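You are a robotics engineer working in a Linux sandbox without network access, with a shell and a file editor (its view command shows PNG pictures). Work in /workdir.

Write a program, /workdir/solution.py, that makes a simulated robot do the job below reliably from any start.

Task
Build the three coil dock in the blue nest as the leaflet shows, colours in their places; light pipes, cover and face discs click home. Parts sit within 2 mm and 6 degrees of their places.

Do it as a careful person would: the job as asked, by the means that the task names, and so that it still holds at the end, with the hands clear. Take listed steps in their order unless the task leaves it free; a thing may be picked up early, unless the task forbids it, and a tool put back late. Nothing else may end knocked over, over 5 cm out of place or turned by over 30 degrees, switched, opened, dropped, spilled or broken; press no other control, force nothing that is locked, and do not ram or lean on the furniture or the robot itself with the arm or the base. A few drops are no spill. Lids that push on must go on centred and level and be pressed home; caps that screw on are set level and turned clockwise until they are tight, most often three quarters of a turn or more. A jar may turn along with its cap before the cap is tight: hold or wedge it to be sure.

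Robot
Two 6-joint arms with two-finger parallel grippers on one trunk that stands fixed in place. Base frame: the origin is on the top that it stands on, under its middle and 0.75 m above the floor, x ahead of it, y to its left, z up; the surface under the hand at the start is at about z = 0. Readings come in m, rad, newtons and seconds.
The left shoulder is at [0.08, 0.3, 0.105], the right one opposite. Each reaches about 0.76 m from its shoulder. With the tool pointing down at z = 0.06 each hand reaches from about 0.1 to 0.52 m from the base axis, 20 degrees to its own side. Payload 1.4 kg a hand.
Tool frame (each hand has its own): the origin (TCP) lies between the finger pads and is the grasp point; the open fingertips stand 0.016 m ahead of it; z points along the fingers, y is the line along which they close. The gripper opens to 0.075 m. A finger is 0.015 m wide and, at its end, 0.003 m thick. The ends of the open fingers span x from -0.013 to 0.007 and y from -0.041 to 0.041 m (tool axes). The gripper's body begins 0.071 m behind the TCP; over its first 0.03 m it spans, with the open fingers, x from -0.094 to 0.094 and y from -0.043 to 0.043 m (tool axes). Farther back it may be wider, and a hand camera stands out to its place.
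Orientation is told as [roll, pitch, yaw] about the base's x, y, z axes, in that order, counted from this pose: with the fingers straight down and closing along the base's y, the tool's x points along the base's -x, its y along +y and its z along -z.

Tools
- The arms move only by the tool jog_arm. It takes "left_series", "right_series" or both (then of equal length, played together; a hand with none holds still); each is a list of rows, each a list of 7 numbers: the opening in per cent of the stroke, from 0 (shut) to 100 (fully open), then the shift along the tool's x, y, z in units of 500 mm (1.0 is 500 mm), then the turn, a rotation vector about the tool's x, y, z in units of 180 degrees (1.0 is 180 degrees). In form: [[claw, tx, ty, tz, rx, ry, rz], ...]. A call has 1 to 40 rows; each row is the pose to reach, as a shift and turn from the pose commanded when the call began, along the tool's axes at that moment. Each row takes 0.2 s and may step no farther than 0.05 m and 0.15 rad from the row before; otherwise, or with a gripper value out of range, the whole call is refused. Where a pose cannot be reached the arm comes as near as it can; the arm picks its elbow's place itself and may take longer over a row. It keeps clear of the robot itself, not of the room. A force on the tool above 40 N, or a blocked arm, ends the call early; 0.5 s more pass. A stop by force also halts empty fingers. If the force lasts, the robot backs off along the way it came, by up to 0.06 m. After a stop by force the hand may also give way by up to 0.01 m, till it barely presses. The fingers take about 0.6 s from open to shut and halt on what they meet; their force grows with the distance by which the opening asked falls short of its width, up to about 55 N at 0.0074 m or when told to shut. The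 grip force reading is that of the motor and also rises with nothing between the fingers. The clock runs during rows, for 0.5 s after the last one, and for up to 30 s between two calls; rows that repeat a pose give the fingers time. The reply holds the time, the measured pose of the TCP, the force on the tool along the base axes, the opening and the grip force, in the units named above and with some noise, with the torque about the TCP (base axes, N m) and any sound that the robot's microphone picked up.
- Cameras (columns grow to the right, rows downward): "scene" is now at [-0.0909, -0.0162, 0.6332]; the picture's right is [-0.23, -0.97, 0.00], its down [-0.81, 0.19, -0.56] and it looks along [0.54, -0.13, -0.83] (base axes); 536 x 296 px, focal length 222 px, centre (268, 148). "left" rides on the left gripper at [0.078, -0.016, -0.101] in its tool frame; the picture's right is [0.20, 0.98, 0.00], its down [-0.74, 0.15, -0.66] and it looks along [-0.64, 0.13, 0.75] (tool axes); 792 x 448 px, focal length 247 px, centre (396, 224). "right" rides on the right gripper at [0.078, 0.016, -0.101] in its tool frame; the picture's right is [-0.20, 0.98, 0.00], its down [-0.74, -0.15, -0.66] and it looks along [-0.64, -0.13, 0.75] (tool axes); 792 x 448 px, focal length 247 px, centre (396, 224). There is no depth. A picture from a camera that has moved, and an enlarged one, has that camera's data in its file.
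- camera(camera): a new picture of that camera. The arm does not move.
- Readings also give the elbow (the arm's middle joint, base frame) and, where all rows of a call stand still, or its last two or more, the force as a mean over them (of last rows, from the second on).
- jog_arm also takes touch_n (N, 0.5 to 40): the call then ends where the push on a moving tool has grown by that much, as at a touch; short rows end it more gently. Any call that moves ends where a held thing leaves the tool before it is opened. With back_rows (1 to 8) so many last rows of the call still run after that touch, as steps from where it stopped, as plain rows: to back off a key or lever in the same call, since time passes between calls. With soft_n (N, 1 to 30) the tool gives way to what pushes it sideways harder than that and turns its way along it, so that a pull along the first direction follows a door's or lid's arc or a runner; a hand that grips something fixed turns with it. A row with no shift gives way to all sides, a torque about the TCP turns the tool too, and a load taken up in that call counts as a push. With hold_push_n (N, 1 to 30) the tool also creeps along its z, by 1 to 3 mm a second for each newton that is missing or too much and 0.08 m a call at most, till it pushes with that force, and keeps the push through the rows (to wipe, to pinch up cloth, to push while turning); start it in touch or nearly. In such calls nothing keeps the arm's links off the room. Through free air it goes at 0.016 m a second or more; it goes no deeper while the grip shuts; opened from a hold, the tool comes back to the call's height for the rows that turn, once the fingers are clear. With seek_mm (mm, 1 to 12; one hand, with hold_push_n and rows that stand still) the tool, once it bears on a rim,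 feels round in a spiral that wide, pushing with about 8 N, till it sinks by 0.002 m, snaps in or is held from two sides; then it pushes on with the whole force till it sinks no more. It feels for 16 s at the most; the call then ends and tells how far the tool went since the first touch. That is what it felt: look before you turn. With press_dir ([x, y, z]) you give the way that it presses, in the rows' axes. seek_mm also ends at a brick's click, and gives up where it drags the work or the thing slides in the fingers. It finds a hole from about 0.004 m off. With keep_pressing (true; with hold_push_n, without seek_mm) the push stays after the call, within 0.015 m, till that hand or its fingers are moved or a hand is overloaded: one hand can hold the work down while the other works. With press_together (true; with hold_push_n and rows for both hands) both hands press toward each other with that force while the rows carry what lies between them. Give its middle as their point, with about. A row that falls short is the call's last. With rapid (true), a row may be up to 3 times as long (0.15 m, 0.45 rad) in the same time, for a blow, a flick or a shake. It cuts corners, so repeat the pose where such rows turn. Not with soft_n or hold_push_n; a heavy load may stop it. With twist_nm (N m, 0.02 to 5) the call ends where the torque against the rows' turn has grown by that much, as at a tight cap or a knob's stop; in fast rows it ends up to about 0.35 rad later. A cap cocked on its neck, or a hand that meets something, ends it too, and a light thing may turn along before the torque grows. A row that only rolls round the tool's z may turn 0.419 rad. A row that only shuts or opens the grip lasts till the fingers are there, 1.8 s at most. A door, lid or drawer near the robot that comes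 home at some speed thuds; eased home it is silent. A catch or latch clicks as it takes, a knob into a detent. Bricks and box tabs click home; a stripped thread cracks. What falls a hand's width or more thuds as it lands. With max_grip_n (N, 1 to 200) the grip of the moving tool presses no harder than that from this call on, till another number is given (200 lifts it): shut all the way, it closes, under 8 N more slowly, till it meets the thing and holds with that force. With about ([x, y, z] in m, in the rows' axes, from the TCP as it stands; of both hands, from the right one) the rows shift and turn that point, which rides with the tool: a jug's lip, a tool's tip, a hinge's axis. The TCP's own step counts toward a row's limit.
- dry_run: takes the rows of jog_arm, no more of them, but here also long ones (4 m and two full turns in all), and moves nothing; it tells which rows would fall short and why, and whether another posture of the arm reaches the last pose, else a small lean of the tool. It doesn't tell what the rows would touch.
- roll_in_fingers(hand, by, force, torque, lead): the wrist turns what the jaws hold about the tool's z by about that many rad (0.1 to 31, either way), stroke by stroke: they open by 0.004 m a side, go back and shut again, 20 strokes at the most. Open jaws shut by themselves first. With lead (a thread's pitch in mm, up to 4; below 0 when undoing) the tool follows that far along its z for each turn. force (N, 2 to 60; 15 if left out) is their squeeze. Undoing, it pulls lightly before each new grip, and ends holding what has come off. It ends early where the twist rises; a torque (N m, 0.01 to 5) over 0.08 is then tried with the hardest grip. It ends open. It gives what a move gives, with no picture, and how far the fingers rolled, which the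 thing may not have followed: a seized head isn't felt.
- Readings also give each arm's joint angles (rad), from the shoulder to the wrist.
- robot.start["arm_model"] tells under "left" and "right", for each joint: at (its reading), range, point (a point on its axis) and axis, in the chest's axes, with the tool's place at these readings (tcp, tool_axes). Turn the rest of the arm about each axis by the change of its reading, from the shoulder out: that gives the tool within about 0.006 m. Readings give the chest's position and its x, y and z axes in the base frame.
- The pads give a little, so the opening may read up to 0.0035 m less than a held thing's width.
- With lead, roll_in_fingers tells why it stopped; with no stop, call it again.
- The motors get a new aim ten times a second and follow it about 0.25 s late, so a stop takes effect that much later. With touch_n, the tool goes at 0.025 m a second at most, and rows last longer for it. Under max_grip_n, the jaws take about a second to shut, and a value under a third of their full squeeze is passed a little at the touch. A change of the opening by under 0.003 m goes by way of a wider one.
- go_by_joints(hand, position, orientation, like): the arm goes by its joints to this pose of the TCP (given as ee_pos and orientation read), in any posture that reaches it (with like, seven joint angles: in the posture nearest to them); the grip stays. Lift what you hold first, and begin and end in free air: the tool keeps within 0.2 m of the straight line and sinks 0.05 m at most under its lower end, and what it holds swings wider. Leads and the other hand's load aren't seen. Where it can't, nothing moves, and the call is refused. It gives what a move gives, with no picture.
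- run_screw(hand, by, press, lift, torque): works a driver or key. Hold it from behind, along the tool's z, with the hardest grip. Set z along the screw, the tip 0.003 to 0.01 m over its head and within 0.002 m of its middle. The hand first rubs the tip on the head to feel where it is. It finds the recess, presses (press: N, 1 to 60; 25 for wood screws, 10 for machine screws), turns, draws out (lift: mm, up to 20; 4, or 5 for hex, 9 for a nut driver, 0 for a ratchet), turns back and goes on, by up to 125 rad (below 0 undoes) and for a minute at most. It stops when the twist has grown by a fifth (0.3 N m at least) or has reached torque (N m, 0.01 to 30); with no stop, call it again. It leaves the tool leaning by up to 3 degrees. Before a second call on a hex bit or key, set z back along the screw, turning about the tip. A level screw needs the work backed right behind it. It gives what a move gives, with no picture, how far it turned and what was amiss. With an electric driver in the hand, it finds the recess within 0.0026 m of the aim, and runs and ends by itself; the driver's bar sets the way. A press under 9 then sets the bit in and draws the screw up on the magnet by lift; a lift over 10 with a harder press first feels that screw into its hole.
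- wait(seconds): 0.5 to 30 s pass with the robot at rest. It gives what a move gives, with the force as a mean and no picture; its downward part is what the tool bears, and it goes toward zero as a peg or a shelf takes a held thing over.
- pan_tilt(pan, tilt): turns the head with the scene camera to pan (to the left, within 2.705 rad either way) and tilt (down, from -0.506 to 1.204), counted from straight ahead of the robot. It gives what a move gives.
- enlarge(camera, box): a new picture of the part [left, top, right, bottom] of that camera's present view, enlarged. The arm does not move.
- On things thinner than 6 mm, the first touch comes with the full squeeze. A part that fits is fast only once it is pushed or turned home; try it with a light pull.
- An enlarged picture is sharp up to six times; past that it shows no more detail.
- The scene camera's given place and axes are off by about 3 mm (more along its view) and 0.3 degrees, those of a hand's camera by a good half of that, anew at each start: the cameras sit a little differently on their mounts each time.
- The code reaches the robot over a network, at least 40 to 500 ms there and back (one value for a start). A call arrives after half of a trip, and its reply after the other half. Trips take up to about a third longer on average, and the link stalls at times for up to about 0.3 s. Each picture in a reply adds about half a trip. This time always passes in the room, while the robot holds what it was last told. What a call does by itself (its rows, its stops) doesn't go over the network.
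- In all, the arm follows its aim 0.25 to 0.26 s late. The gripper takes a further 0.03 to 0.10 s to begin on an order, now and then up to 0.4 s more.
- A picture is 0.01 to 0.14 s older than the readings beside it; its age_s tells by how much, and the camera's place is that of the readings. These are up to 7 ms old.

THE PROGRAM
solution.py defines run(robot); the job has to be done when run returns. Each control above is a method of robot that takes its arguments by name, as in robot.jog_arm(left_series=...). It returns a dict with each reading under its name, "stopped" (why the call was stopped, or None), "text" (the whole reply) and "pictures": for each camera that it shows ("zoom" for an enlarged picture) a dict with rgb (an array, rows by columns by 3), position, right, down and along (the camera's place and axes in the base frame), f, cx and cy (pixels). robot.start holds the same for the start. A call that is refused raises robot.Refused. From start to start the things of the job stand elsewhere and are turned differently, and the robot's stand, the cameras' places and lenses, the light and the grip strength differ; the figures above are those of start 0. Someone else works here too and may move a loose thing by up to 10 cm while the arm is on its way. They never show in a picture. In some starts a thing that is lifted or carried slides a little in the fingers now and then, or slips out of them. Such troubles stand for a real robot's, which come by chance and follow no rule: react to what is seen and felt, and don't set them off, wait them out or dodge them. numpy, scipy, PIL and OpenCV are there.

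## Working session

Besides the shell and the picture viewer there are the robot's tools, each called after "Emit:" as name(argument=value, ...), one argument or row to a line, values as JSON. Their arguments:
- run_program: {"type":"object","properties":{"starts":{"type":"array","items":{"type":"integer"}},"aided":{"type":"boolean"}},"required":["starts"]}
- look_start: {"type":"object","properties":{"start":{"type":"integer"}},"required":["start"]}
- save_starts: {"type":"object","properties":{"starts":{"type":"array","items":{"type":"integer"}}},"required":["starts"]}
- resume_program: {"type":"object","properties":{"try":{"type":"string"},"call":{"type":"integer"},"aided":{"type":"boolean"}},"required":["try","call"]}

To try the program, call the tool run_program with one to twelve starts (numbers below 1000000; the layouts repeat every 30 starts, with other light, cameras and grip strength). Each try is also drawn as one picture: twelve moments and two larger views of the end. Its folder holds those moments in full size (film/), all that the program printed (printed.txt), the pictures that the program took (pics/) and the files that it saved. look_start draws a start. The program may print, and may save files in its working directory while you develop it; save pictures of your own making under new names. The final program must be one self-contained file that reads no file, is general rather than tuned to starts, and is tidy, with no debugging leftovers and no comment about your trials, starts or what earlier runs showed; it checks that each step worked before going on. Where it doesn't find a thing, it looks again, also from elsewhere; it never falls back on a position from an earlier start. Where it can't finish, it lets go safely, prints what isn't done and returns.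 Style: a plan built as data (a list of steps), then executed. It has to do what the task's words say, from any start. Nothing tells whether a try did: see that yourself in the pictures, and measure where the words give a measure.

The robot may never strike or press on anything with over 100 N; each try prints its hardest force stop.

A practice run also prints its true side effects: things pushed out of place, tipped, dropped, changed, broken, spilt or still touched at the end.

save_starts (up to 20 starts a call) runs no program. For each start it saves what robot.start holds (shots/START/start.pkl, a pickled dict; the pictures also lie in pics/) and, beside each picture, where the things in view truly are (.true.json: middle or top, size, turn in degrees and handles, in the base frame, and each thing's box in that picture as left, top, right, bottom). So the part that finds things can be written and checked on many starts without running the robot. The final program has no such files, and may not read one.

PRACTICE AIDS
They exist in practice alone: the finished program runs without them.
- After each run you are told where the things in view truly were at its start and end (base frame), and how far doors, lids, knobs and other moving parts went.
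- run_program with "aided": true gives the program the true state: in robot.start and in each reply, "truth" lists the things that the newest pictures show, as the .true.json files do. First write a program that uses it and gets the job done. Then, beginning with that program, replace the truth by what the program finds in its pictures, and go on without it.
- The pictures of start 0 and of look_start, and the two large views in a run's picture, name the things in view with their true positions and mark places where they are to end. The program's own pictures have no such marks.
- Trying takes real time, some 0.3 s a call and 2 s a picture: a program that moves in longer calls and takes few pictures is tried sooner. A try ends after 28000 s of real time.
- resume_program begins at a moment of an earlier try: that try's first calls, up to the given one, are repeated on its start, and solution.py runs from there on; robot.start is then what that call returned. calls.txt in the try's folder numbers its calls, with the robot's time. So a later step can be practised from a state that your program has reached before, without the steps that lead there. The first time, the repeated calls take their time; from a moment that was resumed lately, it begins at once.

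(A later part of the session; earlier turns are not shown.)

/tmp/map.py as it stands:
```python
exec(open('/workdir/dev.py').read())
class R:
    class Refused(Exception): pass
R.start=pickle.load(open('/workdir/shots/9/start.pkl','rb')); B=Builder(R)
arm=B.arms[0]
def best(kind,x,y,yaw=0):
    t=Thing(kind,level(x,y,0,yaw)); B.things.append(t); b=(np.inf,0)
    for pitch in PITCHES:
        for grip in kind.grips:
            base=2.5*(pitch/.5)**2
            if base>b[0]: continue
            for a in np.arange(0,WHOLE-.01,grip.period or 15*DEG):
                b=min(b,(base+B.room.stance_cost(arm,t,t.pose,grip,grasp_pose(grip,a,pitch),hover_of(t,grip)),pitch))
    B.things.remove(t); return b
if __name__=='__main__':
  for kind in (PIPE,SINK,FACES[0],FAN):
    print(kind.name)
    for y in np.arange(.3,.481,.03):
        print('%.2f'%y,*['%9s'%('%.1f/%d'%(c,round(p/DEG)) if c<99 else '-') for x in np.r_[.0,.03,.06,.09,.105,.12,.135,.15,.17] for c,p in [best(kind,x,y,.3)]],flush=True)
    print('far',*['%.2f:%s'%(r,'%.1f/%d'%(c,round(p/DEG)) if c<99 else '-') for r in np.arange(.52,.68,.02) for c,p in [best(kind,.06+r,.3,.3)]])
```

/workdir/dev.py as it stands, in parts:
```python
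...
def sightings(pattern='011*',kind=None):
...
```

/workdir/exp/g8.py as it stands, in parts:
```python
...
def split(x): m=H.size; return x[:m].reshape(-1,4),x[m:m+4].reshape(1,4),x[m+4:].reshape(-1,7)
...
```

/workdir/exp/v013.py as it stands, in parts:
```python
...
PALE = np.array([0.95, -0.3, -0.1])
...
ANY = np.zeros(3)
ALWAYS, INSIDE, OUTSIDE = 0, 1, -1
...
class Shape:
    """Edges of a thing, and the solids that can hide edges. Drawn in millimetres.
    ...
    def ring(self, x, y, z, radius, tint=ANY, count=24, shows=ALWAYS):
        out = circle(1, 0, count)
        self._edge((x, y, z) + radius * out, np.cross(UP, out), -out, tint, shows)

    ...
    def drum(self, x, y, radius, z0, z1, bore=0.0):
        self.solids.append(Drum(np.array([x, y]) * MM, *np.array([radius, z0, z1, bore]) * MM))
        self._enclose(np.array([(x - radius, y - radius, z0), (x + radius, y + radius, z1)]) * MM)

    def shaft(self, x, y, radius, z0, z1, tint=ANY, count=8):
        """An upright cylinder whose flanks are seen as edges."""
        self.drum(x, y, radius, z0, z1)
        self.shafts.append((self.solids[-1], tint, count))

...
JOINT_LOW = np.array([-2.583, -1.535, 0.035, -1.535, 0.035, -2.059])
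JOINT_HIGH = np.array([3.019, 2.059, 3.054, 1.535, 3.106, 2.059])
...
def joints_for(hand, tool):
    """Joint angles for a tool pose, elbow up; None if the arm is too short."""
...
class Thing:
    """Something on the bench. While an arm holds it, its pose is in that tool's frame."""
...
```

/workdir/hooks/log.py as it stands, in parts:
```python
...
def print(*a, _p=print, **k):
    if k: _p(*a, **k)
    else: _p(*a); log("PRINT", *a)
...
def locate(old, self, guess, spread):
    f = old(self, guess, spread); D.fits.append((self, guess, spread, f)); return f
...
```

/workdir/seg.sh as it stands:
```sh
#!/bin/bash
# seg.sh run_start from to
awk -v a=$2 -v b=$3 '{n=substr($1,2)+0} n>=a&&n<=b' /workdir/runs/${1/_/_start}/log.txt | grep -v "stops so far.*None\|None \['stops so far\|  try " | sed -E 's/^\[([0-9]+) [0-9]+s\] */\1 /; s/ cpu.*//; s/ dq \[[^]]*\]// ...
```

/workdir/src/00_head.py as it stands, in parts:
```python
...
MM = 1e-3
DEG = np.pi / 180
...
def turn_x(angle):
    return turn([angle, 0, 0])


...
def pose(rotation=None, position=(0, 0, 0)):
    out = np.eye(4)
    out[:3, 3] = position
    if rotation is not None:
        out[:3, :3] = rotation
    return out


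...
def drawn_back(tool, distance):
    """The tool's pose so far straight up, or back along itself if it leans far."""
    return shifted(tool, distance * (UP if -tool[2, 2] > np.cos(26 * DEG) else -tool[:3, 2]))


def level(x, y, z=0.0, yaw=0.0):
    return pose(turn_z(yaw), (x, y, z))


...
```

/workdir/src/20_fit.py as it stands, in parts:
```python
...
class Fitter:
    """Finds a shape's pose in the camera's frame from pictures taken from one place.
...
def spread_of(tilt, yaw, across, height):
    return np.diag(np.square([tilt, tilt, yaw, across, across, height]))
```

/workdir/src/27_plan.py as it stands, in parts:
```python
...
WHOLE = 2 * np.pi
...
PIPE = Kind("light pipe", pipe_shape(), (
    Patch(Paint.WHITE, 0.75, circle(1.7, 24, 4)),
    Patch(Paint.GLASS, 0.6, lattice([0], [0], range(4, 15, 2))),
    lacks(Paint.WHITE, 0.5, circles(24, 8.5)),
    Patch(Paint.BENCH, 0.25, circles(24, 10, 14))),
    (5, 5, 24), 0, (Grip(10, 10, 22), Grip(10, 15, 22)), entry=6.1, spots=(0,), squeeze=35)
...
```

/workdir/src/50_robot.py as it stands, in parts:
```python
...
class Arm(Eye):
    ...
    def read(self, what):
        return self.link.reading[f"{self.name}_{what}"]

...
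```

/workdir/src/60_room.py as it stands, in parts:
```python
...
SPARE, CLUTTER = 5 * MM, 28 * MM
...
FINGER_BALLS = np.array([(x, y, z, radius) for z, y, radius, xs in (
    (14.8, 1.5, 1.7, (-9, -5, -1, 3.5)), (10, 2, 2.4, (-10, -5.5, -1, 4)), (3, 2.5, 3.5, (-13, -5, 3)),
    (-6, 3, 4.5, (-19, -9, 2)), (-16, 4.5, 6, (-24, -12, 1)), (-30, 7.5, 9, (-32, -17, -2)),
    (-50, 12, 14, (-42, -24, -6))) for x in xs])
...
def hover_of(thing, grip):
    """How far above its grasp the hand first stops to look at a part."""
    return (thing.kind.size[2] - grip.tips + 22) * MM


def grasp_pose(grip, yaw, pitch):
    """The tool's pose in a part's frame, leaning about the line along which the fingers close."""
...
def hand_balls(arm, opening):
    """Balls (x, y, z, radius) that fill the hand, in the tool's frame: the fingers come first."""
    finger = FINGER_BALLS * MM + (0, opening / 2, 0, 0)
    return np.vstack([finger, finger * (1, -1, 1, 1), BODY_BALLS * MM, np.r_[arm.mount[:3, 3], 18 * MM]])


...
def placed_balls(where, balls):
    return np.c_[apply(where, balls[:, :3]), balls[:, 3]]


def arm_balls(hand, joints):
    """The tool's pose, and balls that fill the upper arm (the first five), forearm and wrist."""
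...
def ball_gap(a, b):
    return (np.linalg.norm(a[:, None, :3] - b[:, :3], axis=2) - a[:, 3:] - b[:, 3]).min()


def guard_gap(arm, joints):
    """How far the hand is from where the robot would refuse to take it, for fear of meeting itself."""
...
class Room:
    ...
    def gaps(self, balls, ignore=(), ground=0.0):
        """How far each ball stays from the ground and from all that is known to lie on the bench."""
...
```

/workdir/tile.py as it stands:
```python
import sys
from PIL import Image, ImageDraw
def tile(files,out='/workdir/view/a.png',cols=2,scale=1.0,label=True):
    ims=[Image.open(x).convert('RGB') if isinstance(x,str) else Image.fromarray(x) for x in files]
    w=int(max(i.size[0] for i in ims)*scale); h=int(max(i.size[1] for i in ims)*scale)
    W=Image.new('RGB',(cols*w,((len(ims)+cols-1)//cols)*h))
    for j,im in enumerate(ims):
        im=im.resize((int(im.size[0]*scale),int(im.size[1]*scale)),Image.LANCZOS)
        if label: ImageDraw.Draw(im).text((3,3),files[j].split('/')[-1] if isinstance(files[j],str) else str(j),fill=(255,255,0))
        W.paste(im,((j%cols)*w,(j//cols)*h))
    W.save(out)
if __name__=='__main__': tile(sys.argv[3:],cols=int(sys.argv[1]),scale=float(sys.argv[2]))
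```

```bash
cd /workdir && cat > /tmp/f2.py <<'E'
exec(open('/workdir/dev.py').read())
def make(top=ALWAYS,mid=True,t_mid=ANY,t_low=ANY,t_sh=ANY):
    s = Shape()
    s.ring(0, 0, 11, 24.85, ANY, count=48,shows=top)
    s.ring(0, 0, 9.75, 26, t_mid, count=56,shows=INSIDE)
    if mid: s.ring(0, 0, 9.75, 26, count=56,shows=OUTSIDE)
    s.ring(0, 0, 5.2, 26, t_low, count=56, shows=OUTSIDE)
    s.drum(0, 0, 24.85, 9, 11)
    s.shaft(0, 0, 26, 5.2, 9.75, t_sh, count=3)
    return s
shapes={'any':make(),'nomid':make(mid=False),'sil':make(INSIDE,False),'silpale':make(INSIDE,False,t_low=PALE),'nomidpale':make(mid=False,t_low=PALE)}
ims=[]
for d in sightings('02[0-3]*','black face disc'):
    if d['eye']=='scene': continue
    W=d['camera']@d['guess']; z=W[2,3]
    key='held' if d['held'] else 'dock' if z>.02 else 'bench'
    if key!='bench': continue
    out=[]; F=[]
    for n,sh in shapes.items():
        Fi=Fitter(d['pictures'],sh,d['blinds']); f=Fi.locate(d['guess'],d['spread']+spread_of(.001,.001,.002,.002)); F.append(f)
    print(d['name'],' | '.join('%.2f %4.1f'%(f.support,np.linalg.norm(f.pose[:3,3]-F[0].pose[:3,3])/MM) for f in F),'z %.1f'%((d['camera']@F[0].pose)[2,3]/MM))
E
python /tmp/f2.py
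```

```text
020_101:321 0.83  0.0 | 0.76  4.9 | 0.78  4.4 | 0.83  0.2 | 0.81  0.2 z -0.8
020_101:322 0.84  0.0 | 0.85  0.0 | 0.86  0.0 | 0.85  0.1 | 0.84  0.1 z -0.8
020_101:323 0.84  0.0 | 0.76  5.0 | 0.87  0.0 | 0.87  0.0 | 0.84  0.0 z -0.7
020_101:324 0.85  0.0 | 0.88  0.1 | 0.87  0.1 | 0.85  0.1 | 0.86  0.0 z 0.0
020_101:325 0.71  0.0 | 0.88  3.4 | 0.89  3.5 | 0.86  3.5 | 0.86  3.4 z 2.9
020_101:326 0.85  0.0 | 0.89  0.0 | 0.92  0.1 | 0.90  0.1 | 0.88  0.1 z 1.2
020_101:327 0.69  0.0 | 0.75  1.0 | 0.78  3.3 | 0.81  5.3 | 0.78  5.4 z 2.0
020_101:328 0.80  0.0 | 0.73  3.3 | 0.79  3.7 | 0.81  0.2 | 0.78  0.2 z -0.6
020_101:329 0.86  0.0 | 0.72  2.9 | 0.88  0.1 | 0.85  0.2 | 0.84  0.1 z -0.4
020_101:330 0.84  0.0 | 0.71  2.4 | 0.74  3.9 | 0.85  0.2 | 0.82  0.1 z -0.7
020_102:323 0.83  0.0 | 0.73  3.1 | 0.87  0.1 | 0.83  0.8 | 0.77  0.2 z 0.6
020_102:324 0.80  0.0 | 0.72  2.6 | 0.84  0.0 | 0.82  0.0 | 0.77  0.0 z 1.0
020_102:325 0.80  0.0 | 0.71  2.5 | 0.83  0.0 | 0.82  0.1 | 0.76  0.0 z 0.8
020_94:319 0.84  0.0 | 0.84  0.1 | 0.90  0.1 | 0.84  0.7 | 0.80  0.1 z 0.2
020_94:320 0.83  0.0 | 0.82  0.1 | 0.88  0.1 | 0.84  0.2 | 0.78  0.1 z 0.5
020_94:321 0.84  0.0 | 0.84  0.0 | 0.90  0.0 | 0.86  0.2 | 0.80  0.1 z 0.7
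020_94:324 0.81  0.0 | 0.84  0.0 | 0.76  2.3 | 0.80  0.0 | 0.82  0.0 z -0.9
020_94:325 0.81  0.0 | 0.85  0.0 | 0.85  0.0 | 0.82  0.0 | 0.83  0.0 z -0.9
020_94:326 0.85  0.0 | 0.89  0.0 | 0.89  0.0 | 0.88  0.0 | 0.88  0.1 z -0.7
020_95:286 0.83  0.0 | 0.82  0.0 | 0.83  0.0 | 0.82  0.2 | 0.81  0.2 z 0.4
020_95:287 0.82  0.0 | 0.83  0.1 | 0.86  0.1 | 0.84  0.1 | 0.82  0.1 z 0.6
020_95:288 0.83  0.0 | 0.84  0.0 | 0.86  0.0 | 0.84  0.1 | 0.82  0.1 z 0.8
020_96:308 0.83  0.0 | 0.83  0.1 | 0.85  0.1 | 0.82  0.1 | 0.80  0.1 z 0.2
020_96:309 0.82  0.0 | 0.82  0.0 | 0.87  0.0 | 0.86  0.1 | 0.81  0.0 z 0.7
020_96:310 0.84  0.0 | 0.85  0.0 | 0.91  0.0 | 0.90  0.1 | 0.84  0.1 z 0.7
020_96:313 0.84  0.0 | 0.86  0.7 | 0.90  0.9 | 0.88  0.9 | 0.81  1.3 z -2.9
020_96:314 0.86  0.0 | 0.85  0.1 | 0.87  0.0 | 0.84  0.1 | 0.82  0.1 z -2.4
020_96:315 0.88  0.0 | 0.88  0.0 | 0.90  0.0 | 0.89  0.1 | 0.87  0.1 z -2.6
020_96:316 0.87  0.0 | 0.87  0.0 | 0.89  0.0 | 0.88  0.0 | 0.86  0.0 z -2.4
020_96:319 0.89  0.0 | 0.88  0.1 | 0.91  0.1 | 0.88  0.3 | 0.86  0.3 z 0.7
020_96:320 0.87  0.0 | 0.87  0.0 | 0.89  0.0 | 0.88  0.0 | 0.86  0.1 z 0.9
020_96:321 0.88  0.0 | 0.88  0.0 | 0.89  0.0 | 0.89  0.0 | 0.87  0.0 z 1.0
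020_97:293 0.86  0.0 | 0.86  0.1 | 0.88  0.1 | 0.85  0.1 | 0.84  0.1 z -0.2
020_97:294 0.85  0.0 | 0.85  0.0 | 0.89  0.1 | 0.88  0.1 | 0.84  0.0 z 0.1
020_97:295 0.87  0.0 | 0.87  0.0 | 0.91  0.0 | 0.90  0.1 | 0.86  0.1 z 0.4
020_97:298 0.78  0.0 | 0.77  0.4 | 0.87  0.9 | 0.85  1.0 | 0.81  0.8 z 1.0
020_97:299 0.85  0.0 | 0.85  0.0 | 0.87  0.0 | 0.86  0.0 | 0.84  0.0 z 0.5
020_97:300 0.85  0.0 | 0.84  0.0 | 0.87  0.0 | 0.87  0.0 | 0.84  0.0 z 0.7
020_98:263 0.82  0.0 | 0.82  0.1 | 0.83  0.1 | 0.81  0.1 | 0.79  0.1 z -0.3
020_98:264 0.82  0.0 | 0.73  4.8 | 0.85  0.1 | 0.84  0.1 | 0.82  0.1 z 0.2
020_98:265 0.84  0.0 | 0.84  0.1 | 0.87  0.0 | 0.87  0.0 | 0.84  0.1 z 0.3
023_104:282 0.86  0.0 | 0.85  0.0 | 0.89  0.0 | 0.86  0.1 | 0.83  0.0 z -0.2
023_104:283 0.87  0.0 | 0.87  0.1 | 0.90  0.1 | 0.87  0.1 | 0.85  0.1 z -0.2
023_104:284 0.85  0.0 | 0.85  0.1 | 0.90  0.0 | 0.87  0.1 | 0.82  0.1 z -0.2
023_104:287 0.76  0.0 | 0.68  4.3 | 0.78  0.1 | 0.76  0.2 | 0.74  0.2 z -1.3
023_104:288 0.82  0.0 | 0.81  0.0 | 0.83  0.0 | 0.82  0.0 | 0.81  0.0 z -1.4
023_104:289 0.84  0.0 | 0.84  0.0 | 0.87  0.0 | 0.87  0.1 | 0.84  0.1 z -1.6
023_106:285 0.77  0.0 | 0.75  1.9 | 0.88  2.6 | 0.84  2.5 | 0.83  2.7 z -2.6
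023_106:286 0.74  0.0 | 0.73  3.0 | 0.87  4.5 | 0.84  4.5 | 0.81  4.5 z -1.2
023_106:287 0.73  0.0 | 0.76  2.9 | 0.89  4.3 | 0.87  4.3 | 0.82  4.3 z -1.0
023_106:288 0.81  0.0 | 0.72  5.2 | 0.82  0.0 | 0.79  0.1 | 0.78  0.1 z -4.9
023_106:289 0.71  0.0 | 0.69  1.1 | 0.83  2.9 | 0.82  3.0 | 0.78  3.0 z -2.4
023_106:290 0.74  0.0 | 0.74  0.1 | 0.89  3.3 | 0.87  3.3 | 0.78  3.3 z -2.2
023_106:293 0.86  0.0 | 0.84  0.1 | 0.93  0.5 | 0.92  0.4 | 0.87  0.5 z -2.4
023_106:294 0.88  0.0 | 0.88  0.1 | 0.92  0.1 | 0.91  0.0 | 0.87  0.1 z -1.8
023_106:295 0.88  0.0 | 0.87  0.1 | 0.91  0.1 | 0.91  0.0 | 0.87  0.0 z -1.9
023_124:314 0.91  0.0 | 0.90  0.1 | 0.94  0.1 | 0.93  0.2 | 0.89  0.1 z -0.6
023_124:315 0.90  0.0 | 0.89  0.0 | 0.94  0.0 | 0.92  0.1 | 0.88  0.1 z -0.4
023_124:316 0.90  0.0 | 0.89  0.0 | 0.94  0.0 | 0.93  0.1 | 0.88  0.1 z -0.2
023_124:319 0.89  0.0 | 0.89  0.1 | 0.93  0.0 | 0.92  0.1 | 0.87  0.2 z -0.1
023_124:320 0.81  0.0 | 0.90  2.6 | 0.93  2.6 | 0.92  2.6 | 0.89  2.6 z 2.2
023_124:321 0.90  0.0 | 0.83  2.3 | 0.92  0.0 | 0.92  0.0 | 0.90  0.0 z -0.2
023_130:306 0.89  0.0 | 0.81  4.6 | 0.90  0.0 | 0.89  0.1 | 0.88  0.1 z -0.6
023_130:307 0.89  0.0 | 0.90  0.1 | 0.91  0.0 | 0.89  0.0 | 0.88  0.0 z -0.6
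023_130:308 0.89  0.0 | 0.89  0.0 | 0.91  0.0 | 0.90  0.0 | 0.88  0.0 z -0.4
```

```bash
cd /workdir && sed -i "s/if key!='bench': continue/if key=='bench': continue/; s/print(d\['name'\],/print(d['name'],key,/; s/,'nomid':make(mid=False)//; s/,'nomidpale':make(mid=False,t_low=PALE)//" /tmp/f2.py && python /tmp/f2.py | awk '{if ($7>0.4 || $10>0.4 || $9<0.76) print; n++} END {print n}'
```

```text
020_101:333 held 0.84  0.0 | 0.93  0.4 | 0.86  0.7 z 62.4
020_101:335 held 0.85  0.0 | 0.93  0.5 | 0.84  0.5 z 51.5
020_101:337 held 0.85  0.0 | 0.93  0.4 | 0.86  0.5 z 54.5
020_101:341 held 0.85  0.0 | 0.93  0.4 | 0.84  0.5 z 53.1
020_101:343 held 0.84  0.0 | 0.93  0.4 | 0.82  0.5 z 52.5
020_101:345 held 0.87  0.0 | 0.90  0.1 | 0.74  0.1 z 42.4
020_102:340 dock 0.80  0.0 | 0.91  2.6 | 0.91  2.6 z 40.9
020_94:329 held 0.76  0.0 | 0.91  4.4 | 0.85  4.3 z 63.6
020_94:341 dock 0.75  0.0 | 0.90  2.5 | 0.90  2.5 z 42.4
020_96:330 dock 0.89  0.0 | 0.95  1.1 | 0.95  1.2 z 41.4
020_97:313 dock 0.83  0.0 | 0.95  3.2 | 0.95  3.2 z 42.9
020_98:272 dock 0.82  0.0 | 0.95  2.3 | 0.95  2.3 z 42.9
023_106:304 dock 0.86  0.0 | 0.95  0.8 | 0.94  0.8 z 41.5
023_124:328 dock 0.90  0.0 | 0.96  2.1 | 0.96  2.0 z 42.2
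023_130:313 held 0.91  0.0 | 0.96  0.1 | 0.89  0.7 z 50.7
82
```

```bash
cd /workdir && cat > /tmp/m4.py <<'E'
exec(open('/tmp/map.py').read().split("if __name__")[0])
d=pickle.load(open('runs/023_start129/ov/095.pkl','rb')); print('belief',(d['camera']@d['pose'])[:3,3])
def terms(kind,grip,x,y,yaw,pitch,roll=0):
    t=Thing(kind,level(x,y)); g=grasp_pose(grip,yaw,pitch); g=g@pose(turn_x(roll)); rise=hover_of(t,grip)
    tools=[drawn_back(t.pose@g,h) for h in (0,rise/3,rise)]
    path=[joints_for('left',T) for T in tools]
    if any(p is None for p in path): return None
    path=np.array(path); m=path-arm.errors[0]
    lim=np.minimum(m-JOINT_LOW,JOINT_HIGH-m).min(0)
    fingers, body = np.split(hand_balls(arm, grip.width * MM + 2 * SPARE), [2 * len(FINGER_BALLS)])
    guard=min(guard_gap(arm,q) for q in path)
    own=min(ball_gap(placed_balls(arm_balls('left',q)[0],body),arm_balls('left',q)[1][:5]) for q in path)
    room=min(B.room.gaps(placed_balls(T,body)).min() for T in tools)
    fg=B.room.gaps(np.vstack([placed_balls(T,fingers) for T in tools])).min()
    return lim.min(),lim.argmin(),guard/MM,own/MM,room/MM,fg/MM
for x in (.133,.123):
  print('x',x)
  for pitch in np.radians([-60,-55,-50,-45,-40,-30,-20,0,20,30,35,40,45]):
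    rows=[(min(r[0]*100,r[2],r[3]-4,r[4]-4),yaw,r) for yaw in np.arange(0,WHOLE,5*DEG) if (r:=terms(PIPE,PIPE.grips[1],x,.336,yaw,pitch))]
    b=max(rows,key=lambda r:r[0]); print('%4d'%(pitch/DEG),'yaw %4d'%(b[1]/DEG),'lim %.2f j%d guard %.0f own %.0f room %.0f fing %.0f'%b[2])
E
python /tmp/m4.py
```

```text
belief [0.122 0.338 0.   ]
x 0.133
 -59 yaw    0 lim 0.01 j3 guard 9 own 12 room -10 fing 7
 -55 yaw    0 lim 0.05 j3 guard 6 own 7 room 1 fing 13
 -50 yaw   29 lim 0.06 j3 guard 6 own 10 room 11 fing 16
 -45 yaw   35 lim 0.10 j3 guard 1 own 5 room 21 fing 16
 -40 yaw   40 lim 0.13 j3 guard -3 own 2 room 32 fing 16
 -29 yaw   35 lim 0.18 j3 guard -12 own -10 room 46 fing 16
 -20 yaw   84 lim 0.21 j3 guard -18 own 8 room 27 fing 15
   0 yaw   70 lim 0.26 j3 guard -21 own -10 room 8 fing 15
  20 yaw   50 lim 0.26 j3 guard -29 own -27 room 3 fing 2
  29 yaw   50 lim 0.02 j3 guard -30 own -35 room -2 fing -12
  35 yaw    0 lim -0.14 j3 guard -38 own -37 room -10 fing -17
  40 yaw  315 lim -0.41 j5 guard -45 own -35 room -7 fing -1
  45 yaw  325 lim -0.51 j5 guard -50 own -42 room -12 fing -7
x 0.123
 -59 yaw    0 lim 0.04 j3 guard 4 own 5 room -10 fing 7
 -55 yaw    5 lim 0.06 j3 guard 2 own 1 room 1 fing 13
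 -50 yaw   25 lim 0.08 j3 guard -1 own 0 room 11 fing 16
 -45 yaw   29 lim 0.11 j3 guard -5 own -4 room 21 fing 16
 -40 yaw   35 lim 0.13 j3 guard -10 own -8 room 32 fing 16
 -29 yaw   40 lim 0.18 j3 guard -18 own -15 room 46 fing 15
 -20 yaw  330 lim 0.20 j3 guard -23 own -13 room 19 fing 15
   0 yaw  345 lim 0.23 j3 guard -27 own -18 room 5 fing 6
  20 yaw   50 lim 0.22 j3 guard -35 own -31 room 1 fing -5
  29 yaw    0 lim -0.08 j3 guard -39 own -39 room -2 fing -17
  35 yaw    0 lim -0.20 j3 guard -46 own -40 room -3 fing -21
  40 yaw  100 lim -0.48 j5 guard -53 own -41 room -7 fing -10
  45 yaw   90 lim -0.58 j5 guard -58 own -48 room -12 fing -15
```

```bash
cd /workdir && for f in runs/0{1[3-9],2[0-3]}_start*/log.txt; do awk -v f=$f '/TAKE/{t=$4" "$5" "$6} /grip .* 0.0 ->/{n++} /left the tool/{print f, $1, t; getline; print "     ", substr($0,1,110)}' $f; done | cut -c1-150; cat runs/0{1[3-9],2[0-3]}_start*/log.txt | grep -c "grip .* 0.0 ->"; ls -d runs/0{1[3-9],2[0-3]}_start* | wc -l
```

```text
runs/020_start91/log.txt [85 board [0.344, 0.452,
      [85 268s] PRINT Trouble: the left arm was stopped: stopped in row 3 (left hand): the held thing left the tool;
runs/020_start96/log.txt [533 black face disc
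      [533 1300s] PRINT Trouble: the right arm was stopped: stopped in row 17 (right hand): the held thing left the 
runs/023_start105/log.txt [86 board [0.344, 0.554,
      [86 282s] PRINT Trouble: the left arm was stopped: stopped in row 10 (left hand): the held thing left the tool
runs/023_start106/log.txt [512 black face disc
      [512 1702s]   grip right 0.0 -> 36.5 N 0.0
417
45
```

```bash
cd /workdir && ./seg.sh 020_91 74 100 150 | head -40; echo; ./seg.sh 023_105 78 90 150;  echo; ./seg.sh 020_96 524 540 150; grep -h "HELD OK" runs/02[0-3]_start*/log.txt | grep -E "OK 0\.[0-9]+ 0\.[0-9]+" | sed -E 's/^\[[^]]*\] +//' | awk '{ok=0; for(i=1;i<=NF;i++) if($i=="OK") k=i; if ($(k+2)-$(k+1)>0.1) print}' | cut -c1-110 | head -30
```

```text
74 see#44 left nest OK 0.92 n=77 r(-0.1 -0.1 0.2) t(0.2 -0.0 -0.4)
74 see#45 left board HELD OK 0.87 n=255 r(-0.1 0.1 0.0) t(-0.0 -0.0 0.1)
75 move left n=5 at [304.6 129.9 58.1] err [-1. 0.5 -0.4] F [-0. 0. 0.] w 48.5
76 see#46 left nest OK 0.92 n=95 r(0.0 -0.0 0.0) t(-0.2 0.6 0.1)
76 see#47 left board HELD OK 0.86 n=256 r(-0.1 0.1 -0.0) t(-0.0 -0.0 0.1)
77 move left n=2 at [305.1 131.1 56.4] err [-0.5 1.8 -1. ] F [ 0. -1. 1.] w 48.5
78 see#48 left nest OK 0.92 n=90 r(-0.0 -0.0 0.0) t(-0.3 0.3 0.1)
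78 see#49 left board HELD OK 0.87 n=256 r(-0.1 0.0 -0.0) t(-0.0 -0.0 0.1)
79 move left n=2 at [306.1 129.8 57.8] err [0.5 0.5 0.4] F [-1. -0. -0.] w 48.5
80 see#50 left nest OK 0.92 n=84 r(-0.0 -0.0 -0.0) t(0.0 -0.2 0.1)
80 see#51 left board HELD OK 0.87 n=255 r(-0.0 0.0 -0.0) t(0.0 -0.0 0.0)
81 move left n=2 at [305.6 128.5 57.6] err [ 0. -0.8 0.2] F [-0. -0. -2.] w 48.5
82 see#52 left nest OK 0.92 n=84 r(-0.1 -0.0 -0.1) t(0.2 -0.4 -0.0)
82 see#53 left board HELD OK 0.87 n=256 r(-0.0 0.0 0.0) t(-0.0 -0.0 0.0)
83 move left n=2 at [305. 131.1 57.5] err [-0.6 1.8 0.2] F [-0. -0. -0.] w 48.5
84 see#54 left nest OK 0.92 n=89 r(-0.1 -0.0 0.1) t(-0.2 0.0 -0.2)
84 see#55 left board HELD OK 0.87 n=255 r(-0.0 0.0 -0.0) t(-0.0 -0.0 0.0)
85 !! jog_arm stopped in row 3 (left hand): the held thing left the tool; the commanded pose is now the measured one ['stopped in row 3 (left hand): t
85 PRINT Trouble: the left arm was stopped: stopped in row 3 (left hand): the held thing left the tool; the commanded pose is now the measured one.
86 grip left 0.0 -> 21.3 N 0.1
87 move left n=10 at [307.8 128.1 89.7] err [ 0.8 -0.5 1.8] F [ 2. -1. 1.] w 0.0
89 move left n=17 at [265.8 147.3 167.6] err [ 1.8 -0.2 1. ] F [ 0. -1. 0.] w 0.0
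90 see#56 left nest OK 0.92 n=463 r(-0.2 -0.0 0.3) t(-1.5 0.8 -0.2)
91 see#57 left board OK 0.92 n=367 r(0.2 0.1 0.1) t(-0.4 0.2 0.2)
91 CHECK board r(0.2 0.1 0.1) t(-0.4 0.2 0.2)
91 TAKE fan [0.391, -0.298, 0.0] tilt 0 to [0.4, 0.04, 0.0] right cost 0.7 pitch -0 yaw -10 -> 150
92 move left n=34 at [291.6 256.1 537.4] err [-2.3 -0.5 2.2] F [-0. -0. -1.] w 0.0
94 move right n=47 at [260.8 67.5 131.7] err [-4. 1.2 -1.9] F [-1. -2. -1.] w 75.3
95 see#58 right nest OK 0.86 n=794 r(-1.9 2.9 0.0) t(-18.4 -14.8 5.5)
96 move right n=33 at [ 387.4 -296.7 50.1] err [-1.2 0.9 -1.5] F [-0. -1. 1.] w 56.0
97 see#59 right fan OK 0.88 n=106 r(-0.3 2.2 -0.1) t(-6.5 8.2 -3.0)
98 move right n=8 at [ 380.9 -300.3 32.1] err [-1.8 0.2 -2.6] F [ 0. 0. -1.] w 36.2
99 see#60 right fan OK 0.89 n=106 r(-0.4 0.5 0.1) t(-0.3 1.1 0.6)
100 move right n=4 at [ 380.7 -299.1 21.6] err [-1.8 1.4 -1.6] F [-1. 0. 1.] w 36.2

78 move left n=39 at [303.6 225. 66.4] err [-1.5 0.2 -0.9] F [-1. 0. 0.] w 48.8
79 see#44 left nest OK 0.92 n=62 r(-0.1 -0.0 -0.0) t(-0.2 -0.6 -0.6)
79 see#45 left board HELD OK 0.58 0.89 n=283 r(0.1 -1.3 0.2) t(0.2 0.1 -4.9)
80 move left n=3 at [304.3 225. 61.4] err [-0.8 0.2 -0.6] F [0. 0. 1.] w 48.8
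81 see#46 left nest OK 0.91 n=94 r(-0.0 -0.1 -0.0) t(0.2 -0.0 -0.3)
81 see#47 left board HELD OK 0.88 n=283 r(-0.1 0.0 0.0) t(-0.0 -0.0 -0.1)
82 move left n=2 at [305.8 224.5 61.4] err [ 0.7 -0.3 0.3] F [-1. 0. 0.] w 48.8
83 see#48 left nest OK 0.92 n=95 r(-0.0 0.0 0.0) t(-0.1 -0.0 0.0)
83 see#49 left board HELD OK 0.88 n=283 r(-0.0 0.0 -0.0) t(-0.0 -0.0 -0.0)
84 move left n=7 at [304.7 225. 53.7] err [-0.4 0.3 0.5] F [ 0. -1. 0.] w 48.8
85 see#50 left nest OK 0.92 n=188 r(0.0 0.0 -0.0) t(-0.4 -0.3 0.3)
85 see#51 left board HELD OK 0.88 n=244 r(-0.1 -0.4 -0.0) t(-0.2 -0.0 -0.3)
86 !! jog_arm stopped in row 10 (left hand): the held thing left the tool; the commanded pose is now the measured one ['stopped in row 10 (left hand):
86 PRINT Trouble: the left arm was stopped: stopped in row 10 (left hand): the held thing left the tool; the commanded pose is now the measured one.
87 grip left 0.0 -> 17.9 N 0.0
88 move left n=10 at [304.2 224.7 69.5] err [-0.4 0.5 -0.6] F [-0. 1. -3.] w 7.4
90 move left n=27 at [262.2 237. 167.9] err [-0.6 -0. 1.3] F [ 1. 0. -1.] w 7.4

524 move right n=35 at [ 310.1 -295.7 48.5] err [-0.9 0.4 -0.9] F [1. 0. 0.] w 74.7
525 see#308 right black face disc OK 0.90 n=56 r(0.1 1.3 0.3) t(-3.0 3.2 -5.2)
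526 move right n=7 at [ 311. -295.1 31. ] err [-1.1 0. -1.3] F [1. 0. 0.] w 61.7
527 see#309 right black face disc OK 0.88 n=56 r(-0.1 0.4 0.2) t(0.1 1.4 -1.1)
528 move right n=4 at [ 312.3 -295. 21.8] err [-0.4 -0.2 -0.8] F [1. 1. 1.] w 61.7
529 see#310 right black face disc OK 0.90 n=56 r(-0.1 0.2 -0.0) t(0.4 -0.4 -0.5)
530 grip right 0.0 -> 50.8 N 17.4
531 move right n=9 at [ 312.5 -293.5 47.4] err [ 0.5 0.4 -0.4] F [ 0. 0. -2.] w 50.8
532 see#311 right black face disc HELD OK 0.92 n=46 r(-0.0 0.2 -0.0) t(0.3 -0.1 -0.3)
532 SETDOWN
533 !! jog_arm stopped in row 17 (right hand): the held thing left the tool; the commanded pose is now the measured one ['stopped in row 17 (right han
533 PRINT Trouble: the right arm was stopped: stopped in row 17 (right hand): the held thing left the tool; the commanded pose is now the measured one
534 grip right 0.0 -> 0.1 N 3.6
535 move right n=10 at [ 325. -196.2 104. ] err [-0.3 -0.2 1.9] F [-1. 0. -1.] w 0.1
537 move right n=8 at [ 310.3 -196.5 149.2] err [-0.1 0.7 0.3] F [ 0. 0. -1.] w 0.1
see#362 right grey face disc HELD OK 0.56 0.92 n=45 r(-6.5 2.3 -0.0) t(-0.9 -1.9 0.5) cpu 0.3
see#208 left ferrite HELD OK 0.58 0.84 n=45 r(-8.7 -4.5 0.3) t(0.2 -0.3 1.6) cpu 0.2
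see#203 right ferrite HELD OK 0.36 0.93 n=52 r(0.2 0.5 0.1) t(4.7 0.1 -0.5) cpu 0.1
see#316 left cover HELD OK 0.38 0.78 n=242 r(0.2 -12.0 0.1) t(5.3 0.0 1.9) cpu 0.3
see#368 left cover HELD OK 0.74 0.92 n=162 r(-0.3 3.8 0.0) t(-2.1 -0.2 0.5) cpu 0.3
see#213 left ferrite HELD OK 0.50 0.87 n=41 r(-12.0 -5.1 0.1) t(0.1 -0.4 1.3) cpu 0.2
see#68 right fan HELD OK 0.78 0.96 n=62 r(-6.2 -0.5 -0.5) t(0.2 -0.2 1.7) cpu 0.2
see#275 left cover HELD OK 0.46 0.90 n=237 r(0.1 -0.1 -0.0) t(-0.1 0.0 -5.2) cpu 0.3
see#66 left fan HELD OK 0.65 0.95 n=65 r(-10.8 0.1 -0.2) t(-0.0 -1.6 2.2) cpu 0.2
see#111 right light pipe HELD OK 0.66 0.82 n=29 r(-4.3 6.6 0.4) t(-1.3 -1.1 -0.7) cpu 0.2
see#227 left ferrite HELD OK 0.67 0.95 n=45 r(7.6 -9.1 -0.9) t(-0.1 -0.4 0.3) cpu 0.2
see#45 left board HELD OK 0.58 0.89 n=283 r(0.1 -1.3 0.2) t(0.2 0.1 -4.9) cpu 0.3
see#204 left ferrite HELD OK 0.85 0.96 n=52 r(-0.5 -0.6 0.0) t(-1.0 1.8 -0.2) cpu 0.1
see#61 right fan HELD OK 0.71 0.94 n=66 r(0.1 2.0 0.4) t(0.1 0.2 8.1) cpu 0.2
```

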